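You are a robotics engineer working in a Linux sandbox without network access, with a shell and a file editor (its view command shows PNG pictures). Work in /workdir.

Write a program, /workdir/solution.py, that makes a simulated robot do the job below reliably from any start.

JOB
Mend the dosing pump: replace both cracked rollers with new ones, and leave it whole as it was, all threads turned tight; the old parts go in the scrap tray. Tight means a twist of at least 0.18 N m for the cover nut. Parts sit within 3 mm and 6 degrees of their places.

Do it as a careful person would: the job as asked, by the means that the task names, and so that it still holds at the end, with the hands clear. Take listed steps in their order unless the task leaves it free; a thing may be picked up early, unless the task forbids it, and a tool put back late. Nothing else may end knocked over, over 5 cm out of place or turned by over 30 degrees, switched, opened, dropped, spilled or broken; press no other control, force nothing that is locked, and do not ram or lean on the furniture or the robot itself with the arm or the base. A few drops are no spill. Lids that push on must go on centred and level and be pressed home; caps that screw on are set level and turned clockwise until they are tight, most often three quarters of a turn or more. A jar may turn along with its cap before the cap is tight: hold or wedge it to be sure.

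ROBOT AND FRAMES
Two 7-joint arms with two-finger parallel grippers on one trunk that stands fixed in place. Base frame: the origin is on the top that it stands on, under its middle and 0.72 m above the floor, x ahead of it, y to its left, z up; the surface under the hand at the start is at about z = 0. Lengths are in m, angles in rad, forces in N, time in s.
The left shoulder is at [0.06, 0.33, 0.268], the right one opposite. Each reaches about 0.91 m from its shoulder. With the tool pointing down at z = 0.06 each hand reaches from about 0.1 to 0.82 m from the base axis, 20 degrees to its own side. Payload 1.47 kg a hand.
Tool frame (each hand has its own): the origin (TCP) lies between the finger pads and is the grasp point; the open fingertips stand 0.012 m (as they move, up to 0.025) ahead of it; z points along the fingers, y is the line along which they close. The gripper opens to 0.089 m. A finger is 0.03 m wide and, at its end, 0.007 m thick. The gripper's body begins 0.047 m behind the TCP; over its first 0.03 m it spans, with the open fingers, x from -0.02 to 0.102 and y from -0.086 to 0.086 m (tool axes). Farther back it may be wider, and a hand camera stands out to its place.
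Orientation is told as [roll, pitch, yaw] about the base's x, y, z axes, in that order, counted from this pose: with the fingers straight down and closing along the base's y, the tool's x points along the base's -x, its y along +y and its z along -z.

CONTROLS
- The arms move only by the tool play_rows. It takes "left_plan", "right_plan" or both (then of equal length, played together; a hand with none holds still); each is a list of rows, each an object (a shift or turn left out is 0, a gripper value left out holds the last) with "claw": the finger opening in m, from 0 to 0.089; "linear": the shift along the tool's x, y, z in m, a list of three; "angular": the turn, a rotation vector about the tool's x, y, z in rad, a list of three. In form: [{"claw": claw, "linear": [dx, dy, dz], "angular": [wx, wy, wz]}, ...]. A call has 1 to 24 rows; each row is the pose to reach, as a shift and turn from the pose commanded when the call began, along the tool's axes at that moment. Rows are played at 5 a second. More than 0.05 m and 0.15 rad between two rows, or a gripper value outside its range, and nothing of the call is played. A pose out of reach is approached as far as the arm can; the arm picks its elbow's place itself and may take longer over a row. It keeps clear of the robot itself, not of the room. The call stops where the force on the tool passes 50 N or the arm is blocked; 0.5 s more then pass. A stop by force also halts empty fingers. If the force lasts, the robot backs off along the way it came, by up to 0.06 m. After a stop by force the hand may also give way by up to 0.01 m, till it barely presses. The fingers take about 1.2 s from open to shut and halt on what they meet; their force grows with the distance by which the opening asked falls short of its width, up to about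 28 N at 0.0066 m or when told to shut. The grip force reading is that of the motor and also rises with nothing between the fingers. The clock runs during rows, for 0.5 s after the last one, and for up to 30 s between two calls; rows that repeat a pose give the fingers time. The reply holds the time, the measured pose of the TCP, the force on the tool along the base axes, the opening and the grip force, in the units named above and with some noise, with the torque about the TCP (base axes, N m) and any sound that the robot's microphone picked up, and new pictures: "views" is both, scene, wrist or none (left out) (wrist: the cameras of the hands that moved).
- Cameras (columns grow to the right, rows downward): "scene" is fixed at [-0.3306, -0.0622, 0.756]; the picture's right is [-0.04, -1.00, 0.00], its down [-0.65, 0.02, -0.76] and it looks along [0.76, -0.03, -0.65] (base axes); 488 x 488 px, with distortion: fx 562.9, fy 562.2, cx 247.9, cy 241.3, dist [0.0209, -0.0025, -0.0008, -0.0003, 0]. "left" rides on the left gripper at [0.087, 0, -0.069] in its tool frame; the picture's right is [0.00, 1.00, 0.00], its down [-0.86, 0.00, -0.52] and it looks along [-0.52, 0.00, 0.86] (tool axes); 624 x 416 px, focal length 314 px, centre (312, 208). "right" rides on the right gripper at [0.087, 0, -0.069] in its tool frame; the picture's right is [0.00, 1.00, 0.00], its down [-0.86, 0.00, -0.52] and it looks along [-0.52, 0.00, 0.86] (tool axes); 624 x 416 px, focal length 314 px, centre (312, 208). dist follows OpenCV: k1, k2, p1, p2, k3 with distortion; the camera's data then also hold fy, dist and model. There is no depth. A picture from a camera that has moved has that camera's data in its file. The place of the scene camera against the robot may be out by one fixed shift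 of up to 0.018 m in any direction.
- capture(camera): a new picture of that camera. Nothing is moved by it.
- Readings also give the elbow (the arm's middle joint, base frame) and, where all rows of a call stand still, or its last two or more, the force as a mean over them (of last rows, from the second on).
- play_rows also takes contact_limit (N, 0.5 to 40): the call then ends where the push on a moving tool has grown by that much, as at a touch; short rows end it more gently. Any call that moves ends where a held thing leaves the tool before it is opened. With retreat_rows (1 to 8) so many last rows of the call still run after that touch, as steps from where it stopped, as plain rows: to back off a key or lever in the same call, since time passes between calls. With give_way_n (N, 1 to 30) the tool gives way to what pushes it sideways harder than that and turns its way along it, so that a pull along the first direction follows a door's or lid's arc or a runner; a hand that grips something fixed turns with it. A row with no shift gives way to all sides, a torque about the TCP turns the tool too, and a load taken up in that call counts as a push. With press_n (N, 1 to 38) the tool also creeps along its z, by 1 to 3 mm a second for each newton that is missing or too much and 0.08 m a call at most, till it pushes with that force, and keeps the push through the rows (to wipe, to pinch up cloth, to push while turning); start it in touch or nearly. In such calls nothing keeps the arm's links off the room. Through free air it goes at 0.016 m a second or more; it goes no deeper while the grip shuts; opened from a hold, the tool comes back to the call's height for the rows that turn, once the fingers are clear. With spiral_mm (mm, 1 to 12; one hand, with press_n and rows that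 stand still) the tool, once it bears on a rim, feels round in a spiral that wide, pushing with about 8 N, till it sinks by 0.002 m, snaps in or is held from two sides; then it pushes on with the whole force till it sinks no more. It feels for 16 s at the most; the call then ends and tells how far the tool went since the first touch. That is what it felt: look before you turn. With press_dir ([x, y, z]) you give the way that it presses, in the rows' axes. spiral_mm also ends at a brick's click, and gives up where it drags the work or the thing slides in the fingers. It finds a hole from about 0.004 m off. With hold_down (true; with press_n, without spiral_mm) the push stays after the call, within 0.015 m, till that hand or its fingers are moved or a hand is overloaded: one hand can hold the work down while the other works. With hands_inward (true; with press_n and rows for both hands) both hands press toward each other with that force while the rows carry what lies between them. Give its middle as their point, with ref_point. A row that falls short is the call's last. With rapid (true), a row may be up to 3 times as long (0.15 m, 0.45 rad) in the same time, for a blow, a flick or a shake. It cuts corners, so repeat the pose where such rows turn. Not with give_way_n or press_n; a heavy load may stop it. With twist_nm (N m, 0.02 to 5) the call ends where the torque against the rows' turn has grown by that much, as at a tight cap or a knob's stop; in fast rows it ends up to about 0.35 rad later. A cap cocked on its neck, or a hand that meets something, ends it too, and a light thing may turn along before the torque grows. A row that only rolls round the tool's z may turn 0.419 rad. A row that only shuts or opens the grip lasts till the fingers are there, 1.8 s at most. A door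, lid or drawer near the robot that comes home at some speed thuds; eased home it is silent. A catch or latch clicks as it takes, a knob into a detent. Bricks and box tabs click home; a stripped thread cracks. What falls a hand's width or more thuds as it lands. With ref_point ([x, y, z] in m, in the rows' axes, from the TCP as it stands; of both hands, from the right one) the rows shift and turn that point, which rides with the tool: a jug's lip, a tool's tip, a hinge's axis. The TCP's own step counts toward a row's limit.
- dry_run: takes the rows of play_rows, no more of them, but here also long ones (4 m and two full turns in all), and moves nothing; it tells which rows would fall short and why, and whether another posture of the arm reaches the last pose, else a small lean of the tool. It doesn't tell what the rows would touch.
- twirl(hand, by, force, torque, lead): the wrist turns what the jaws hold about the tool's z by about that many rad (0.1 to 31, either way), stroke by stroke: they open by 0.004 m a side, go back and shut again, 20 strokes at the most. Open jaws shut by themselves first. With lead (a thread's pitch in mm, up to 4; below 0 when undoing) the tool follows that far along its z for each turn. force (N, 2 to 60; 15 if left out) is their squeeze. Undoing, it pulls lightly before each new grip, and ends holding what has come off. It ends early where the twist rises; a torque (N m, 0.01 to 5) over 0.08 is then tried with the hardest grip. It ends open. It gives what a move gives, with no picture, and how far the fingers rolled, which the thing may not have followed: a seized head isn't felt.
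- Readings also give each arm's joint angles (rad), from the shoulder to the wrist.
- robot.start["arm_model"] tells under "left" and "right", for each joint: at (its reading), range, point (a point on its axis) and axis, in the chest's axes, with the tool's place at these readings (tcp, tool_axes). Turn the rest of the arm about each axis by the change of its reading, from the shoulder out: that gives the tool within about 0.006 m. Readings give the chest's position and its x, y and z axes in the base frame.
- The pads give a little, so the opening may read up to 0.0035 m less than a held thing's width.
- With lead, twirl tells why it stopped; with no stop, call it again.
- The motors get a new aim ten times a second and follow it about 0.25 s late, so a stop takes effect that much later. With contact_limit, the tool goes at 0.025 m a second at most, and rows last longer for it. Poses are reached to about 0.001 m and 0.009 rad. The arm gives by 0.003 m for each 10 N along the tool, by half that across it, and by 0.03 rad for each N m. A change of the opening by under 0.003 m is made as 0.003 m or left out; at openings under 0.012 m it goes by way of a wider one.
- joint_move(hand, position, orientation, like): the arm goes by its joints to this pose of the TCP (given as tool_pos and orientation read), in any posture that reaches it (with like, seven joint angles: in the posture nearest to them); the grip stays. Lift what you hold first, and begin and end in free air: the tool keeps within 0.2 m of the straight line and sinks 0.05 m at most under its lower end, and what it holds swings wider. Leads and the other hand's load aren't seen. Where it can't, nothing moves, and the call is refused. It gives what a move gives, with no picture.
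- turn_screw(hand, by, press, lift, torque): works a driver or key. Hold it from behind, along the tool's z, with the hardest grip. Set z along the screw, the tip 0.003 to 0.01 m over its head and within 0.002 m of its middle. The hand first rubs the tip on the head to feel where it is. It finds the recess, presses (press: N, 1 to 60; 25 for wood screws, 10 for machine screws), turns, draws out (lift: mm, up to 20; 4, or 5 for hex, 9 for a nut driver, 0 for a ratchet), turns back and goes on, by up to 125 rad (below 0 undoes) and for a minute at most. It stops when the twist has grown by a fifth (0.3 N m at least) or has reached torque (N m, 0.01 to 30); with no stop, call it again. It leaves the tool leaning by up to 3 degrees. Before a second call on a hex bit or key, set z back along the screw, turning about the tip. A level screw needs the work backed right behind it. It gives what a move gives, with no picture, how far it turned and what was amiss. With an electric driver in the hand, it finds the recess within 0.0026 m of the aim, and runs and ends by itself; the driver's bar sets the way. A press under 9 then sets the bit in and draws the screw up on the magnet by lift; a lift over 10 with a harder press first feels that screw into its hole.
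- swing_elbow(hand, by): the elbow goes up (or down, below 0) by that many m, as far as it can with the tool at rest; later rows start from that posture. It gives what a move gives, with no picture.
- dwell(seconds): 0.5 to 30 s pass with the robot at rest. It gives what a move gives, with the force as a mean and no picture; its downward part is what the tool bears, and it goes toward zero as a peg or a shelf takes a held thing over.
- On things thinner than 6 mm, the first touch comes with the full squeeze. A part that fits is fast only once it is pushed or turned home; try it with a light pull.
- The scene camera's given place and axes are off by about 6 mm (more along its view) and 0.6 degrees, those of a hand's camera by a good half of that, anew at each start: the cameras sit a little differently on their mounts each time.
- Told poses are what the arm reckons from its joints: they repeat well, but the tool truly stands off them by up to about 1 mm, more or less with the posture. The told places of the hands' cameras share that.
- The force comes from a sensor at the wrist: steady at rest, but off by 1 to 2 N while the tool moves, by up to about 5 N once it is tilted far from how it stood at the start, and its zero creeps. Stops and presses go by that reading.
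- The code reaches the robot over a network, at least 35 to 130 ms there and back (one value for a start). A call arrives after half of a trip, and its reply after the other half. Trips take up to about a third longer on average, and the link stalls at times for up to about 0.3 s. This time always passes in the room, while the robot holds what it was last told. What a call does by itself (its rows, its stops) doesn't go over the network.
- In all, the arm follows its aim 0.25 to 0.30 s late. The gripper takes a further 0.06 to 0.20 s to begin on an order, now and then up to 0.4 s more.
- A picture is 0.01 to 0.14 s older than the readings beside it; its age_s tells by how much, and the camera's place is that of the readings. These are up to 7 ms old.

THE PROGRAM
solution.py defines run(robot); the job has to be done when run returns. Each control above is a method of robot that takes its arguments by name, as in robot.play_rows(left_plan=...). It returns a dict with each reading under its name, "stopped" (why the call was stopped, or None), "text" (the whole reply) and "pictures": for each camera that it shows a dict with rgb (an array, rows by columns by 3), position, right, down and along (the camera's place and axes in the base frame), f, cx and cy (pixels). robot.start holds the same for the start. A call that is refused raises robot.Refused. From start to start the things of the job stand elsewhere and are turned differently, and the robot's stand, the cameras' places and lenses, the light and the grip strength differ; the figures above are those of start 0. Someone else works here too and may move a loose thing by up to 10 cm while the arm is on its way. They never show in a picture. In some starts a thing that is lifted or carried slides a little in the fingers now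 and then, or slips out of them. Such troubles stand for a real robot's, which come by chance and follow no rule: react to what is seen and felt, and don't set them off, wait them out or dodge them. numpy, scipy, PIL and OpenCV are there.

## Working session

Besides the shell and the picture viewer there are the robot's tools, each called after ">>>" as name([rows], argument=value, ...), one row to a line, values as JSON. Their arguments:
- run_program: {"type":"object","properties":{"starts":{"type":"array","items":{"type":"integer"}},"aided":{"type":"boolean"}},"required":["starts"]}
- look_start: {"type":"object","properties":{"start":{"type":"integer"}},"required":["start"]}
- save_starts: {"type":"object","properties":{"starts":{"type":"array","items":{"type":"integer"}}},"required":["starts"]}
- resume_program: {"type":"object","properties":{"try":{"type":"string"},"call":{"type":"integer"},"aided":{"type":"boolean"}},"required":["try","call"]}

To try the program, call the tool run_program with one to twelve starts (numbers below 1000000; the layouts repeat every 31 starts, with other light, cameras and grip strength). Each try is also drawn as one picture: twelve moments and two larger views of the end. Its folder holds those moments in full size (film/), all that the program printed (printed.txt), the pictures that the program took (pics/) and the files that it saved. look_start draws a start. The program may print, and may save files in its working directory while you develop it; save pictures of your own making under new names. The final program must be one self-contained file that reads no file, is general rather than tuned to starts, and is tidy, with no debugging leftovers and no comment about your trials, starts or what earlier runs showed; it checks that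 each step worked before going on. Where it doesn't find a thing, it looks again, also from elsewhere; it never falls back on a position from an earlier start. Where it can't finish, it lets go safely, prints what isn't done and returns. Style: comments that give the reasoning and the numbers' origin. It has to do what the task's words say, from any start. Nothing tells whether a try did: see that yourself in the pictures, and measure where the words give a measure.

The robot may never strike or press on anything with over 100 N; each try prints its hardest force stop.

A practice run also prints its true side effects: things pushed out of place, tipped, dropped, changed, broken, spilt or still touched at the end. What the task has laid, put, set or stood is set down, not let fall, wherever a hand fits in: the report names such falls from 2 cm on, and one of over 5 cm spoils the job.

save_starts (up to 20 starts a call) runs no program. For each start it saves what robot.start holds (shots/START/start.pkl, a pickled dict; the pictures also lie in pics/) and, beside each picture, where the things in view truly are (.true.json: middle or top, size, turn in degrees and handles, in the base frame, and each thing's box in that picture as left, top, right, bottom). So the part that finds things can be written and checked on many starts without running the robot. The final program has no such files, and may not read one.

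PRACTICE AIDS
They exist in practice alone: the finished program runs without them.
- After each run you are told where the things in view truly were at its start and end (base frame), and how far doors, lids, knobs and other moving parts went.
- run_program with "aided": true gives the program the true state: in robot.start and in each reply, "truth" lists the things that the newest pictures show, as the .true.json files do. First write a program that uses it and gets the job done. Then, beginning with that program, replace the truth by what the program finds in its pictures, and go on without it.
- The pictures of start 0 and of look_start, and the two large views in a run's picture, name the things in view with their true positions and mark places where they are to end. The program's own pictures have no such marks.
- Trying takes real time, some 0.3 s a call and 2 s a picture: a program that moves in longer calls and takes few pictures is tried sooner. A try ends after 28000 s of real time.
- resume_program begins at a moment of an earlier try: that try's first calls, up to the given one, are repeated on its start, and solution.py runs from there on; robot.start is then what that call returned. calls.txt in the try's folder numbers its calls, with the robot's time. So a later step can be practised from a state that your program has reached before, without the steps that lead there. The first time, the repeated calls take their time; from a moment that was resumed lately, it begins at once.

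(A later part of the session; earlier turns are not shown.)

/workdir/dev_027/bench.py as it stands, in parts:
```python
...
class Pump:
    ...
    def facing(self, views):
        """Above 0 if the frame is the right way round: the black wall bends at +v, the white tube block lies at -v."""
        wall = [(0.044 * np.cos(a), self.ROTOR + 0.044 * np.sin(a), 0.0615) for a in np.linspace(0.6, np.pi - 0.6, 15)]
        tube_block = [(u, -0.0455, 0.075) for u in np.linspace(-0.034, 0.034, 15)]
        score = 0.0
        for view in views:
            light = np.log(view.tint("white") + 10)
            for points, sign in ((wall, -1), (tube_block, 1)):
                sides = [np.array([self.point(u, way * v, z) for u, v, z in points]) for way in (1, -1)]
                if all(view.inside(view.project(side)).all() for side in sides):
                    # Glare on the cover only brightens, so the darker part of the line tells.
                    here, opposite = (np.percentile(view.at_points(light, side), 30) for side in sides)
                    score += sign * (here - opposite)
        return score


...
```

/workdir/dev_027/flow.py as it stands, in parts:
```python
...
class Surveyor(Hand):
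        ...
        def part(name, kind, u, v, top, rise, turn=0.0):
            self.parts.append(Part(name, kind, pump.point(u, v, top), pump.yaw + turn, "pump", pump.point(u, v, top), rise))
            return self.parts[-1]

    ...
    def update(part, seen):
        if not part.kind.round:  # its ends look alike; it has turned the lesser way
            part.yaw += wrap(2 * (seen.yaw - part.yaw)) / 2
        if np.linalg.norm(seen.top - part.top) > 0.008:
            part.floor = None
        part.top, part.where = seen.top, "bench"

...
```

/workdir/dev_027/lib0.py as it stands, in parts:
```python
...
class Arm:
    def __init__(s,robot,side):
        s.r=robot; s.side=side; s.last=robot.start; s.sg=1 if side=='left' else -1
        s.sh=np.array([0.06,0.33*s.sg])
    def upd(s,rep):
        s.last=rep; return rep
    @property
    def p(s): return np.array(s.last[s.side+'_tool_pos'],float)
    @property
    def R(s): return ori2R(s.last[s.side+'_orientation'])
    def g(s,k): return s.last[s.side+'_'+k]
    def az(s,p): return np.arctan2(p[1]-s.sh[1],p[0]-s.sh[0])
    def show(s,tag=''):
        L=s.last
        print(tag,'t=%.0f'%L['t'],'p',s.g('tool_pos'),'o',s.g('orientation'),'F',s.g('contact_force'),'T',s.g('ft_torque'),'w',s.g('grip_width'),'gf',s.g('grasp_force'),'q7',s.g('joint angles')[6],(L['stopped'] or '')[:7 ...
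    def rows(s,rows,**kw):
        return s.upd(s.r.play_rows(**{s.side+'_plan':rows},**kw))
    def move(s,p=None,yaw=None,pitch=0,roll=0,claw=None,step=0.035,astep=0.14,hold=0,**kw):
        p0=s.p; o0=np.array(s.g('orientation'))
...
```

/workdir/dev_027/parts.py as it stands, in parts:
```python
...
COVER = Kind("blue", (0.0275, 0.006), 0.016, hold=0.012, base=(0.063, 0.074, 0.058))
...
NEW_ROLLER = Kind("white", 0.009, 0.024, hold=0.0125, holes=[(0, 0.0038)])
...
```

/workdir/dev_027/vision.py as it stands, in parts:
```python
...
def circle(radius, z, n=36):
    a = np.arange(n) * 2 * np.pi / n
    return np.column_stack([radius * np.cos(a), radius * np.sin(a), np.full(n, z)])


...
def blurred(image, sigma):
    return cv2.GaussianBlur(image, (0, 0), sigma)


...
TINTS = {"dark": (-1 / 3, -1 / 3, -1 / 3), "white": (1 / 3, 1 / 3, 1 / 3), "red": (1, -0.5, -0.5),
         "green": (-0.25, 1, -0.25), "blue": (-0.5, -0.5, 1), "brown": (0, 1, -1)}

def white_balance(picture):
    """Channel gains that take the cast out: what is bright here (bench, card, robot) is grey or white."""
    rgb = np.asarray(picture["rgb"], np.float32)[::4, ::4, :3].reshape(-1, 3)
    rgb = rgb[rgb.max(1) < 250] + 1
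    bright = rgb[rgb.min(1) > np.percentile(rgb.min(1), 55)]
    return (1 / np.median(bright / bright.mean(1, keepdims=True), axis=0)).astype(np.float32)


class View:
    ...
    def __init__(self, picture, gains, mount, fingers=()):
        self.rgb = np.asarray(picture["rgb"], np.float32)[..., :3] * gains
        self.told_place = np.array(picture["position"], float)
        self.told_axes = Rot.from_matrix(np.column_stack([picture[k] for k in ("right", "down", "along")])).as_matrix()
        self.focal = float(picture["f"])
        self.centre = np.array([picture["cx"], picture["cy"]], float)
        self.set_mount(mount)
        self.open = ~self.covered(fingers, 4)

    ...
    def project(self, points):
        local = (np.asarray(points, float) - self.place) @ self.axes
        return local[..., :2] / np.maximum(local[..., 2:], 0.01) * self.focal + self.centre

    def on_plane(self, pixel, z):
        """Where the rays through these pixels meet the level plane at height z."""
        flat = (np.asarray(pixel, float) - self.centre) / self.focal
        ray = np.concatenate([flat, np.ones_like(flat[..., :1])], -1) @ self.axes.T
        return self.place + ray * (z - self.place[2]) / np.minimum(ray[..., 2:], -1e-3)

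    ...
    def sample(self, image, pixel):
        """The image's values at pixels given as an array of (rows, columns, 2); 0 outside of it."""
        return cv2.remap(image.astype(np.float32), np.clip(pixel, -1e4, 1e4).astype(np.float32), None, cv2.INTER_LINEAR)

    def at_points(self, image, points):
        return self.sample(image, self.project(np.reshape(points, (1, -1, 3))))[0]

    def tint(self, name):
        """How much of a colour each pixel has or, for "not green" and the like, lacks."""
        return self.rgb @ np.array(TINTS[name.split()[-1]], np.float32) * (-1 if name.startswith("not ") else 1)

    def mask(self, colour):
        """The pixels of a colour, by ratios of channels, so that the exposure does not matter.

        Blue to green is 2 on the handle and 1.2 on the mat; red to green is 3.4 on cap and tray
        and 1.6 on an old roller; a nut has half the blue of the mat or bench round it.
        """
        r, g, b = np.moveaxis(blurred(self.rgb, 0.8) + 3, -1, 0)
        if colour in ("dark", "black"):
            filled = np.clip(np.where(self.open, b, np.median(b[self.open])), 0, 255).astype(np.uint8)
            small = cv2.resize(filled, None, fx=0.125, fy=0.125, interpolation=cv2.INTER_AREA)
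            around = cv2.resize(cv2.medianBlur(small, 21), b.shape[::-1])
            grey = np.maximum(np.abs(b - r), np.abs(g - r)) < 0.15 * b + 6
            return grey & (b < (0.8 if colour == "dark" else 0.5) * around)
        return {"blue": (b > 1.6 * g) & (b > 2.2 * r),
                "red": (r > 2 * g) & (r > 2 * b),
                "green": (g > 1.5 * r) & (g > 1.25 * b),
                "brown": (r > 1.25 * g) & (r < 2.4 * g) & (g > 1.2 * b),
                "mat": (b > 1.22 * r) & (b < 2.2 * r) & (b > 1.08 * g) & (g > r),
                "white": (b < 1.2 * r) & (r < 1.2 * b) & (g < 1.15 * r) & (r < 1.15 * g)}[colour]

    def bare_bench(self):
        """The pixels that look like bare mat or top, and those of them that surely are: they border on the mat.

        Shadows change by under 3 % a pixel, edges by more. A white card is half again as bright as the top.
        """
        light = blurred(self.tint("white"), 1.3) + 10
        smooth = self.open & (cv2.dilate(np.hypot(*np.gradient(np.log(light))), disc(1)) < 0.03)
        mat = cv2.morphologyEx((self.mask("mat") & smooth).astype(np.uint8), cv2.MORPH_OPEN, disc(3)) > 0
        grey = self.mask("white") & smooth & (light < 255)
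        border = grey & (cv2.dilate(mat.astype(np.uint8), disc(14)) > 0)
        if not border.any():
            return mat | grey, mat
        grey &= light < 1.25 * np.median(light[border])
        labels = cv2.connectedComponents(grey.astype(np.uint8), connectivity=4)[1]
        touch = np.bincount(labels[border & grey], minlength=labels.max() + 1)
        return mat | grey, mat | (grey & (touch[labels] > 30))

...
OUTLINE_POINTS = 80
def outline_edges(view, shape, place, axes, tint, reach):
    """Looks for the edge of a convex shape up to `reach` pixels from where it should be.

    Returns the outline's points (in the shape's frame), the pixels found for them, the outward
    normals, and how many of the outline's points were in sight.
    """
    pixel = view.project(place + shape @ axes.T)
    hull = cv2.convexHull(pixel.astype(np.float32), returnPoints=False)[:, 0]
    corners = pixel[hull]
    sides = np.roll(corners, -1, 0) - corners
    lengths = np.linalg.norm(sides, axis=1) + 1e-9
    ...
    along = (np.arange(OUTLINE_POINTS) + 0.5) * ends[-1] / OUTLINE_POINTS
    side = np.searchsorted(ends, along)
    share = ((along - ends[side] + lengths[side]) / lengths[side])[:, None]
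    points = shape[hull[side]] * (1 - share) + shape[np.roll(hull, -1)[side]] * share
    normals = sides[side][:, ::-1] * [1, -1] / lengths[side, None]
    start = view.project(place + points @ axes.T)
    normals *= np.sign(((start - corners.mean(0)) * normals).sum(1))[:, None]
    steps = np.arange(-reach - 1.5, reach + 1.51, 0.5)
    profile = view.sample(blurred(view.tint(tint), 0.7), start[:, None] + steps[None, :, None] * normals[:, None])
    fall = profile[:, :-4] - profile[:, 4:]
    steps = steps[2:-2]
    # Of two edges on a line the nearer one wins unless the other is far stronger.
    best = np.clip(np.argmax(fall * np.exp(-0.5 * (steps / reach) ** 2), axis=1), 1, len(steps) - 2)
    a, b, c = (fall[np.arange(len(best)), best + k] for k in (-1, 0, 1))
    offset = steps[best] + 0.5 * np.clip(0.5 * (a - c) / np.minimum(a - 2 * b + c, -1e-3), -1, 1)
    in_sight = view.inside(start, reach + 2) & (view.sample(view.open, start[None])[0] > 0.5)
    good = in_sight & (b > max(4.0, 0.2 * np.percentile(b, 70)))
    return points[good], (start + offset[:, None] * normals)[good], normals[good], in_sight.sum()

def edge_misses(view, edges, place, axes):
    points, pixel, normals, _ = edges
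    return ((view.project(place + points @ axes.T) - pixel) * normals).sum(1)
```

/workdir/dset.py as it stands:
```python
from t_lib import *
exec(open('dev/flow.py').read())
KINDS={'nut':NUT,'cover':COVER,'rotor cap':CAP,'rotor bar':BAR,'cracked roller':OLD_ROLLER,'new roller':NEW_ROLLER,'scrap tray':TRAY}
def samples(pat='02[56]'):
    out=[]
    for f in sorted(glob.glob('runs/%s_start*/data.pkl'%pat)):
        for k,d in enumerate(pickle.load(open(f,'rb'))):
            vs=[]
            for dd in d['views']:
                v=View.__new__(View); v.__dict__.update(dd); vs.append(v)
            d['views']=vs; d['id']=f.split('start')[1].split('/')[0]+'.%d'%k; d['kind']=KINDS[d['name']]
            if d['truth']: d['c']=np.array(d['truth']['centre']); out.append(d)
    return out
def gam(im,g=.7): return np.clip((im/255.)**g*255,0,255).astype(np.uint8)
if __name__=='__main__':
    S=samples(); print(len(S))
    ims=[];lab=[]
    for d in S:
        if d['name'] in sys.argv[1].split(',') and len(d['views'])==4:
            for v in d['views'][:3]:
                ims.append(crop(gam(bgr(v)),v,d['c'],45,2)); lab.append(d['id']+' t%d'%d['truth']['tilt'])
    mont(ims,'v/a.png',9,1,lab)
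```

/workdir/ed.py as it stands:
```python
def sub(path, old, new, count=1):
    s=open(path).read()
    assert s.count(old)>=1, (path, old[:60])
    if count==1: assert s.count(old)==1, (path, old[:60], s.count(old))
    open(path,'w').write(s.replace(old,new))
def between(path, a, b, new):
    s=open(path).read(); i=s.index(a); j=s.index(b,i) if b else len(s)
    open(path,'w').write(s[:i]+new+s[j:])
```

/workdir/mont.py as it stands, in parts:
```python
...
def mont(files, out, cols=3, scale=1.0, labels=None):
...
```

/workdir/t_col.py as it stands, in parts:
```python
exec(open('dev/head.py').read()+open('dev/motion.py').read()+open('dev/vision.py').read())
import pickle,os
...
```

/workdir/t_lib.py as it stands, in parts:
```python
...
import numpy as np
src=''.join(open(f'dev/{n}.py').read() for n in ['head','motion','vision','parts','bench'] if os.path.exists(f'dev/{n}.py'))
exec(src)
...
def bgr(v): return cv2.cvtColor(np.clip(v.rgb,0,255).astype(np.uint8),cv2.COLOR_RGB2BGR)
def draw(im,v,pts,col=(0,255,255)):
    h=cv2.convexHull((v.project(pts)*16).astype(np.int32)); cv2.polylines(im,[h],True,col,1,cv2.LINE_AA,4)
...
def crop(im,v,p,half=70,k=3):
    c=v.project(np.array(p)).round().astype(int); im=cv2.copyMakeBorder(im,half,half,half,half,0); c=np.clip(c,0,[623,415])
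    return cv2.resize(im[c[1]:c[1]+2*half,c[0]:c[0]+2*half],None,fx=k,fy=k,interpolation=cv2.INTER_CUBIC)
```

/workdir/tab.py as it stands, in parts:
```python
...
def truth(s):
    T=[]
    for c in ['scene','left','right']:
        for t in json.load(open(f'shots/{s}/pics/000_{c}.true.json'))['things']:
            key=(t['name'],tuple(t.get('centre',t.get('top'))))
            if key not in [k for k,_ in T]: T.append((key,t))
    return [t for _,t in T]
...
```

View /workdir/v/a.png

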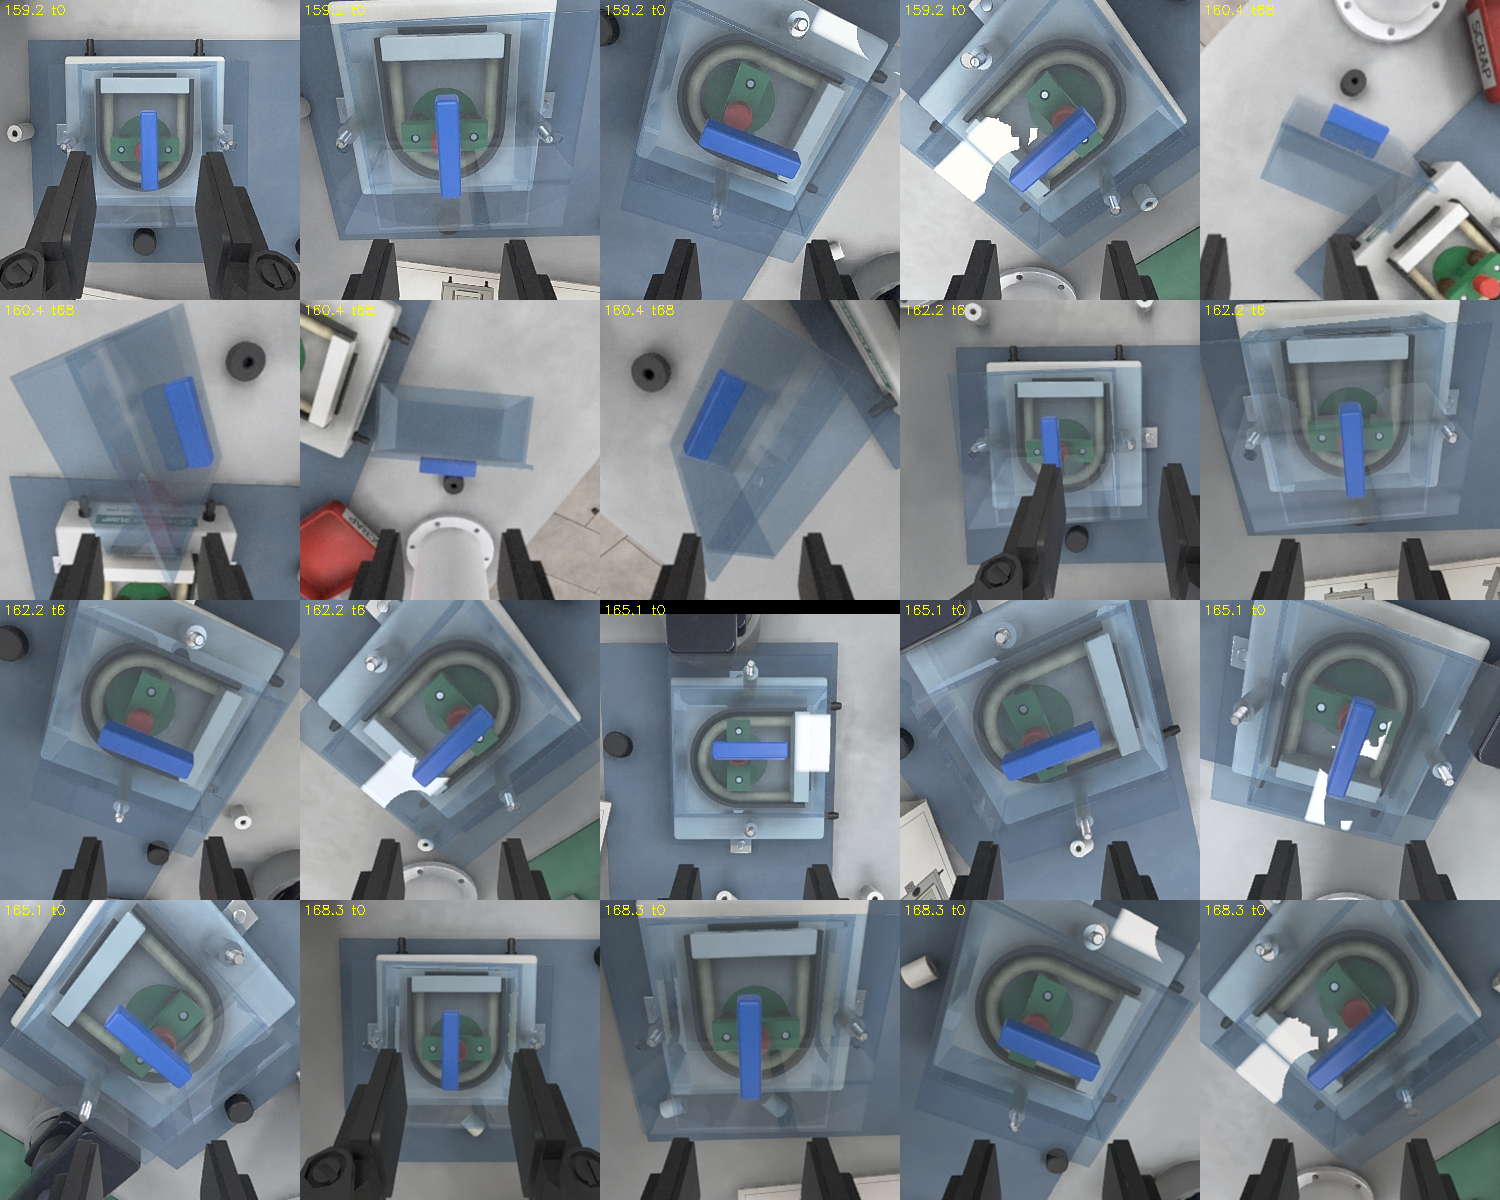

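```bash
cd /workdir && python3 - <<'E'
from ed import *
sub('dev/vision.py','''    profile = view.sample(blurred(view.tint(tint), 0.7), start[:, None] + steps[None, :, None] * normals[:, None])
    fall = profile[:, :-4] - profile[:, 4:]
''','''    profile = view.sample(view.soft, start[:, None] + steps[None, :, None] * normals[:, None])
    fall = profile[:, :-4] - profile[:, 4:]
    fall = fall @ weights(tint) if tint else np.linalg.norm(fall, axis=2) / np.sqrt(3)
''')
sub('dev/vision.py','''    """Looks for the edge of a convex shape up to `reach` pixels from where it should be.
''','''    """Looks for the edge of a convex shape up to `reach` pixels from where it should be; with no tint, for any change.
''')
between('dev/vision.py','    def tint(self, name):','    def mask(self','''    @property
    def light(self):
        return self.rgb.mean(2)

''')
sub('dev/vision.py','''def white_balance(picture):''','''def weights(tint):
    """The channels' weights for how much of a colour a pixel has or, for "not green" and the like, lacks."""
    return np.array(TINTS[tint.split()[-1]]) * (-1 if tint.startswith("not ") else 1)


def white_balance(picture):''')
sub('dev/vision.py','''        self.told_place = np.array''','''        self.soft, self.light = blurred(self.rgb, 0.7), self.rgb.mean(2)
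        self.told_place = np.array''')
between('dev/vision.py','''    @property
    def light(self):''','    def mask(self','')
sub('dev/vision.py','blurred(self.tint("white"), 1.3)','blurred(self.light, 1.3)')
sub('dev/vision.py','''cv2.remap(image.astype(np.float32), np.clip''','''cv2.remap(np.asarray(image, np.float32), np.clip''')
sub('dev/parts.py','view.tint("white")','view.light')
sub('dev/bench.py','view.tint("white")','view.light')
sub('dset.py','v.__dict__.update(dd);','v.__dict__.update(dd); v.soft,v.light=blurred(v.rgb,0.7),v.rgb.mean(2);')
E
grep -n "tint(" dev/*.py | head
cat > dev/astray.py <<'E'


# ---------------------------------------------------------------- parts that lie anyhow

def patches(view, kind, distance):
    """For each pixel, how much it is the middle of a patch of the part's colour and size; about 0.5 on the part."""
    size = np.sqrt(kind.half[0] * max(kind.half[1], kind.height / 2)) * view.focal / distance
    if kind is NEW_ROLLER:  # a fifth brighter than the bench, at the least
        light = np.log(view.light + 10)
        shade = np.where(view.open, light, np.median(light[view.open]))
        mask = view.mask("white") * np.clip(5 * (light - blurred(shade, 3 * size)), 0, 1)
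    else:
        mask = view.mask(kind.colour)
    mask = (mask * view.open).astype(np.float32)
    return blurred(mask, 0.6 * size) - blurred(mask, 1.8 * size)


def peaks(image, least, apart):
    """The pixels (column, row) of an image's peaks, highest first."""
    found = (image > least) & (image == cv2.dilate(image, np.ones((apart, apart), np.uint8)))
    return np.argwhere(found)[np.argsort(-image[found]), ::-1]


def attitudes(kind):
    """Ways that a part may lie, close enough together for a fit to get from one of them to the truth."""
    if kind.round:
        angles = [(0, 0)] + [(np.pi / 2, yaw) for yaw in np.arange(6) * np.pi / 6] + [(0.7, yaw) for yaw in np.arange(4) * np.pi / 2]
    else:
        angles = [(tilt, yaw) for tilt in (0, np.pi / 2) for yaw in np.arange(8) * np.pi / 8]
    return [Rot.from_euler("xz", pair).as_matrix() for pair in angles]


def fit_attitude(views, kind, middle, axes, reaches):
    """Shifts and turns the model freely until its outlines lie on the edges of all these pictures."""
    shape = kind.shape + [0, 0, kind.height / 2]
    for reach in reaches:
        edges = []
        for view in views:
            edges.append((view, outline_edges(view, shape, middle, axes, None if kind is NEW_ROLLER else kind.colour, reach)))
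            facing = axes[:, 2] @ (view.place - middle) / np.linalg.norm(view.place - middle)
            if kind is NEW_ROLLER and abs(facing) > 0.3:
                for radius, tint in ((0.009, None), (0.0036, "dark")):
                    edges.append((view, outline_edges(view, circle(radius, np.sign(facing) * kind.height / 2), middle, axes, tint, reach)))

        def misses(x):
            moved = Rot.from_rotvec(x[3:]).as_matrix() @ axes
            return np.concatenate([edge_misses(view, found, middle + x[:3], moved) for view, found in edges])

        x = least_squares(lambda x: np.concatenate([misses(x), x * [100, 100, 100, 3, 3, 3]]), np.zeros(6), loss="soft_l1",
                          f_scale=reach / 6, x_scale=[1e-3] * 3 + [0.1] * 3, max_nfev=8).x
        share = (np.abs(misses(x)) < 1.0).sum() / sum(max(found[3], 0.5 * OUTLINE_POINTS) for _, found in edges)
        middle, axes = middle + x[:3], Rot.from_rotvec(x[3:]).as_matrix() @ axes
    return share, middle, axes
E
sed -i "s/'parts','bench'\]/'parts','astray','bench']/" t_lib.py
cat > t22.py <<'E'
from dset import *
import time
S=samples()
ims=[];lab=[]
for d in S:
    if d['name'] not in sys.argv[1].split(',') or len(d['views'])<3: continue
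    kind=d['kind']; wide=d['views'][-4] if len(d['views'])>=4 else d['views'][0]; close=d['views'][-3:] if len(d['views'])>=4 else d['views'][1:]
    c=d['c']+([0,0,0.03] if kind is COVER else 0)
    r=patches(wide,kind,wide.place[2]); pk=peaks(r,0.15,15)
    dist=np.linalg.norm(pk-wide.project(c),axis=1) if len(pk) else np.array([999]); k=int(np.argmin(dist))
    s='%s %s t%d  peaks %d rank %d off %.0f val %s'%(d['id'],d['name'],d['truth']['tilt'],len(pk),k,dist[k],np.round([r[p[1],p[0]] for p in pk[:k+1]][-1:],2))
    if dist[k]>(60 if kind is COVER else 15): print(s,'MISS',wide.open[tuple(np.clip(wide.project(c).astype(int),0,[623,415])[::-1])]); px=wide.project(c)
    else: px=pk[k]
    t=time.time()
    ray=np.array([wide.on_plane(px,z) for z in np.arange(0.004,0.16,0.002)])
    mid=ray[np.argmax(sum(v.at_points(patches(v,kind,0.18),ray) for v in close))]
    fits=sorted((fit_attitude(close,kind,mid,a,(10,6)) for a in attitudes(kind)),key=lambda f:-f[0])
    sh,m,ax=max((fit_attitude(close,kind,*f[1:],(5,3,3)) for f in fits[:4]),key=lambda f:f[0])
    tilt=np.degrees(np.arccos(abs(ax[2,2])))
    print(s,'| ray',np.round((mid-c)*1000),'fit',np.round((m-c)*1000,1),'tilt %.0f share %.2f %.1fs'%(tilt,sh,time.time()-t))
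    for v in close[:2]:
        im=gam(bgr(v)); draw(im,v,m+(kind.shape+[0,0,kind.height/2])@ax.T); ims.append(crop(im,v,m,75 if not kind.round else 37,1 if not kind.round else 2)[:148,:148]); lab.append(d['id'])
mont(ims,'v/a.png',10,1,lab)
E
python3 t22.py "nut,rotor cap,rotor bar,cover"
```

```text
157.2 nut t0  peaks 24 rank 2 off 3 val [0.54] | ray [-1.  3.  0.] fit [-0.5  0.9 -0.1] tilt 0 share 0.90 0.3s
157.3 nut t87  peaks 23 rank 0 off 1 val [0.58] | ray [ 0. -0.  2.] fit [-0.6  0.1 -0.7] tilt 86 share 0.90 0.3s
157.4 rotor cap t90  peaks 6 rank 0 off 2 val [0.66] | ray [-1.  2.  2.] fit [-2.2  1.   0.1] tilt 76 share 0.69 0.2s
157.5 rotor bar t0  peaks 3 rank 1 off 17 val [0.44] MISS True
157.5 rotor bar t0  peaks 3 rank 1 off 17 val [0.44] | ray [  2.  -5. -24.] fit [-0.  -0.6  3.2] tilt 32 share 0.59 0.3s
159.2 cover t0  peaks 2 rank 0 off 21 val [0.5] | ray [-15.  -1.  -1.] fit [-11.9  -1.   -1.1] tilt 1 share 0.52 0.3s
160.2 nut t0  peaks 31 rank 2 off 2 val [0.51] | ray [-1.  1. -4.] fit [ 0.1  0.3 -0.2] tilt 1 share 0.94 0.3s
160.3 nut t0  peaks 31 rank 0 off 2 val [0.59] | ray [ 2. -1.  0.] fit [ 0.7 -0.1  0.1] tilt 0 share 0.91 0.3s
160.4 cover t68  peaks 2 rank 0 off 23 val [0.58] | ray [-16.  22. -26.] fit [-24.4  10.7 -20. ] tilt 77 share 0.78 0.3s
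162.2 cover t6  peaks 1 rank 0 off 14 val [0.56] | ray [-11.   0.  -1.] fit [-10.7   0.5  -0. ] tilt 7 share 0.52 0.3s
164.2 nut t0  peaks 26 rank 2 off 4 val [0.48] | ray [-3.  1.  0.] fit [ 0.1 -0.4  0. ] tilt 1 share 0.88 0.3s
164.3 nut t87  peaks 27 rank 0 off 1 val [0.62] | ray [ 1. -1. -4.] fit [ 0.6 -0.3 -0. ] tilt 89 share 0.70 0.3s
165.1 cover t0  peaks 2 rank 1 off 19 val [0.49] | ray [-0. 14.  0.] fit [ 0.6 18.6 -1.9] tilt 4 share 0.48 0.3s
166.2 nut t0  peaks 24 rank 0 off 3 val [0.66] | ray [ 3. -0. -5.] fit [ 1.2  0.2 -0.2] tilt 1 share 1.00 0.3s
166.3 nut t0  peaks 33 rank 1 off 3 val [0.57] | ray [ 1. -2.  4.] fit [ 0.7 -0.3  0.9] tilt 0 share 0.75 0.2s
166.4 rotor cap t180  peaks 9 rank 1 off 147 val [0.39] MISS False
166.4 rotor cap t180  peaks 9 rank 1 off 147 val [0.39] | ray [0. 0. 0.] fit [0.  0.3 4.2] tilt 78 share 0.80 0.3s
166.5 rotor bar t0  peaks 2 rank 0 off 16 val [0.51] MISS True
166.5 rotor bar t0  peaks 2 rank 0 off 16 val [0.51] | ray [  2.  -6. -30.] fit [  3.8  -5.5 -16.3] tilt 79 share 0.42 0.3s
167.2 nut t88  peaks 26 rank 9 off 18 val [0.42] MISS True
167.2 nut t88  peaks 26 rank 9 off 18 val [0.42] | ray [ 0. -1. -2.] fit [-0.2  0.2  0.1] tilt 87 share 0.87 0.2s
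167.3 nut t0  peaks 23 rank 2 off 5 val [0.5] | ray [ 1.  2. -4.] fit [-0.6 -0.2  0. ] tilt 1 share 0.94 0.3s
167.4 rotor cap t0  peaks 12 rank 0 off 1 val [0.61] | ray [ 1. -0.  0.] fit [-0.5  0.8  1.9] tilt 21 share 0.75 0.3s
167.5 rotor bar t180  peaks 5 rank 1 off 8 val [0.49] | ray [-4. -8. -2.] fit [-0.4 -0.5  3.7] tilt 23 share 0.61 0.3s
168.3 cover t0  peaks 2 rank 1 off 22 val [0.49] | ray [15. -0.  3.] fit [13.3  0.1 -1.6] tilt 1 share 0.60 0.3s
169.2 nut t0  peaks 20 rank 1 off 2 val [0.54] | ray [0. 1. 2.] fit [-0.9  0.3  0.1] tilt 1 share 0.93 0.3s
169.3 nut t180  peaks 24 rank 0 off 2 val [0.56] | ray [-0.  0. -5.] fit [-0.4  0.6  0.7] tilt 0 share 0.93 0.2s
169.4 rotor cap t90  peaks 5 rank 0 off 1 val [0.66] | ray [-1.  0. -0.] fit [-0.8  0.2 -0.5] tilt 88 share 0.98 0.2s
169.5 rotor bar t0  peaks 4 rank 1 off 10 val [0.49] | ray [-0. 12.  2.] fit [ 1.6 20.3  9.6] tilt 67 share 0.43 0.3s
170.2 nut t0  peaks 26 rank 0 off 4 val [0.64] | ray [-4.  2. -4.] fit [-0.8  1.2 -0.4] tilt 0 share 0.86 0.3s
170.3 nut t87  peaks 18 rank 0 off 4 val [0.66] | ray [ 1.  3. -9.] fit [ 0.2  0.9 -3.8] tilt 86 share 0.78 0.2s
170.4 rotor cap t0  peaks 14 rank 0 off 3 val [0.61] | ray [-2.  3. -2.] fit [-0.1  1.3  1. ] tilt 19 share 0.72 0.3s
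170.5 rotor bar t180  peaks 3 rank 0 off 5 val [0.52] | ray [-1. -5. -2.] fit [-0.1  0.7  2.1] tilt 10 share 0.69 0.3s
```

```bash
cd /workdir && python3 t22.py "new roller,cracked roller"
```

```text
157.0 new roller t90  peaks 59 rank 0 off 4 val [0.57] | ray [-3.  1.  5.] fit [-0.8  0.5  1. ] tilt 89 share 0.66 0.4s
157.1 new roller t90  peaks 56 rank 0 off 1 val [0.65] | ray [-1.  0.  2.] fit [0.4 0.3 0.2] tilt 88 share 0.82 0.4s
159.0 new roller t90  peaks 51 rank 8 off 2 val [0.47] | ray [ 40. -37. 149.] fit [ 40.2 -38.  146.6] tilt 86 share 0.14 0.4s
159.1 new roller t14  peaks 64 rank 33 off 4 val [0.31] | ray [ 1. -4.  6.] fit [-0.4 -0.8 -0.4] tilt 13 share 0.93 0.5s
158.0 new roller t0  peaks 40 rank 20 off 1 val [0.28] | ray [-2. -0.  9.] fit [-0.5  0.6 -0.3] tilt 0 share 0.89 0.5s
160.0 new roller t90  peaks 56 rank 0 off 2 val [0.63] | ray [-2. -1.  2.] fit [ 0.6  0.5 -0. ] tilt 89 share 0.71 0.5s
160.1 new roller t90  peaks 51 rank 3 off 3 val [0.5] | ray [-3. -0.  2.] fit [-0.2  0.4  0.2] tilt 88 share 0.68 0.4s
162.1 new roller t0  peaks 54 rank 45 off 3 val [0.21] | ray [ 15.  -2. 102.] fit [ 18.9  -3.2 105. ] tilt 81 share 0.08 0.4s
163.0 new roller t90  peaks 70 rank 0 off 2 val [0.64] | ray [-1.  0.  2.] fit [-1.  -0.3  1. ] tilt 89 share 0.66 0.4s
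164.0 new roller t0  peaks 65 rank 1 off 1 val [0.52] | ray [0. 0. 3.] fit [ 0.1 -0.1 -0.4] tilt 0 share 0.85 0.5s
164.1 new roller t90  peaks 69 rank 5 off 2 val [0.5] | ray [-44.  -6. 149.] fit [-43.5  -4.2 151.9] tilt 32 share 0.20 0.4s
165.0 new roller t37  peaks 57 rank 0 off 1 val [0.6] | ray [ 2.  0. -2.] fit [ 1.2 -0.8 -0.7] tilt 36 share 0.74 0.5s
166.0 new roller t0  peaks 52 rank 50 off 7 val [0.17] | ray [3. 7. 3.] fit [ 0.4  0.6 -0.6] tilt 0 share 0.88 0.5s
166.1 new roller t90  peaks 46 rank 0 off 1 val [0.59] | ray [1. 0. 2.] fit [0.2 0.6 0.8] tilt 90 share 0.71 0.4s
167.0 new roller t90  peaks 50 rank 7 off 1 val [0.45] | ray [-0. -0.  3.] fit [-0.4 -0.3  1.2] tilt 90 share 0.60 0.4s
167.1 new roller t90  peaks 50 rank 0 off 1 val [0.63] | ray [-0. -1.  2.] fit [-0.8 -0.2  1.2] tilt 87 share 0.72 0.4s
167.6 cracked roller t0  peaks 2 rank 0 off 2 val [0.64] | ray [ 1. -2.  5.] fit [ 2.8 -0.2  3.3] tilt 22 share 0.63 0.2s
167.7 cracked roller t0  peaks 2 rank 0 off 2 val [0.59] | ray [ 0. -2.  5.] fit [-3.6 -1.9  4.4] tilt 23 share 0.63 0.2s
168.0 new roller t90  peaks 66 rank 0 off 1 val [0.63] | ray [-0.  0.  0.] fit [-0.5  0.3  0.4] tilt 90 share 0.71 0.4s
168.1 new roller t90  peaks 70 rank 1 off 1 val [0.63] | ray [-0. -1.  2.] fit [-0.5  0.4  0.8] tilt 90 share 0.74 0.4s
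169.0 new roller t0  peaks 48 rank 6 off 1 val [0.46] | ray [-2. -0. -1.] fit [-0.7 -0.2 -0.2] tilt 0 share 0.93 0.5s
169.1 new roller t90  peaks 68 rank 8 off 2 val [0.47] | ray [-1.  2.  8.] fit [ 2.1 -1.7 -3.9] tilt 62 share 0.33 0.3s
169.6 cracked roller t90  peaks 2 rank 0 off 1 val [0.61] | ray [-1.  1.  1.] fit [-0.2  0.7 -0.4] tilt 90 share 1.00 0.2s
169.7 cracked roller t0  peaks 2 rank 1 off 2 val [0.4] | ray [-2. -1. -3.] fit [ 0.8 -7.6 -3. ] tilt 63 share 0.28 0.2s
170.0 new roller t90  peaks 50 rank 0 off 6 val [0.6] | ray [-5.  4. -4.] fit [-0.5  0.6 -0.3] tilt 89 share 0.68 0.4s
170.1 new roller t0  peaks 56 rank 2 off 6 val [0.58] | ray [-4.  2.  7.] fit [-0.5  1.4 -1.3] tilt 0 share 0.69 0.5s
170.6 cracked roller t90  peaks 2 rank 0 off 4 val [0.63] | ray [-2.  2. -2.] fit [-1.8  0.6 -2.8] tilt 26 share 0.41 0.3s
170.7 cracked roller t0  peaks 2 rank 1 off 4 val [0.35] | ray [-3. -0. -7.] fit [-5.9 -7.3 -2.7] tilt 82 share 0.31 0.3s
```

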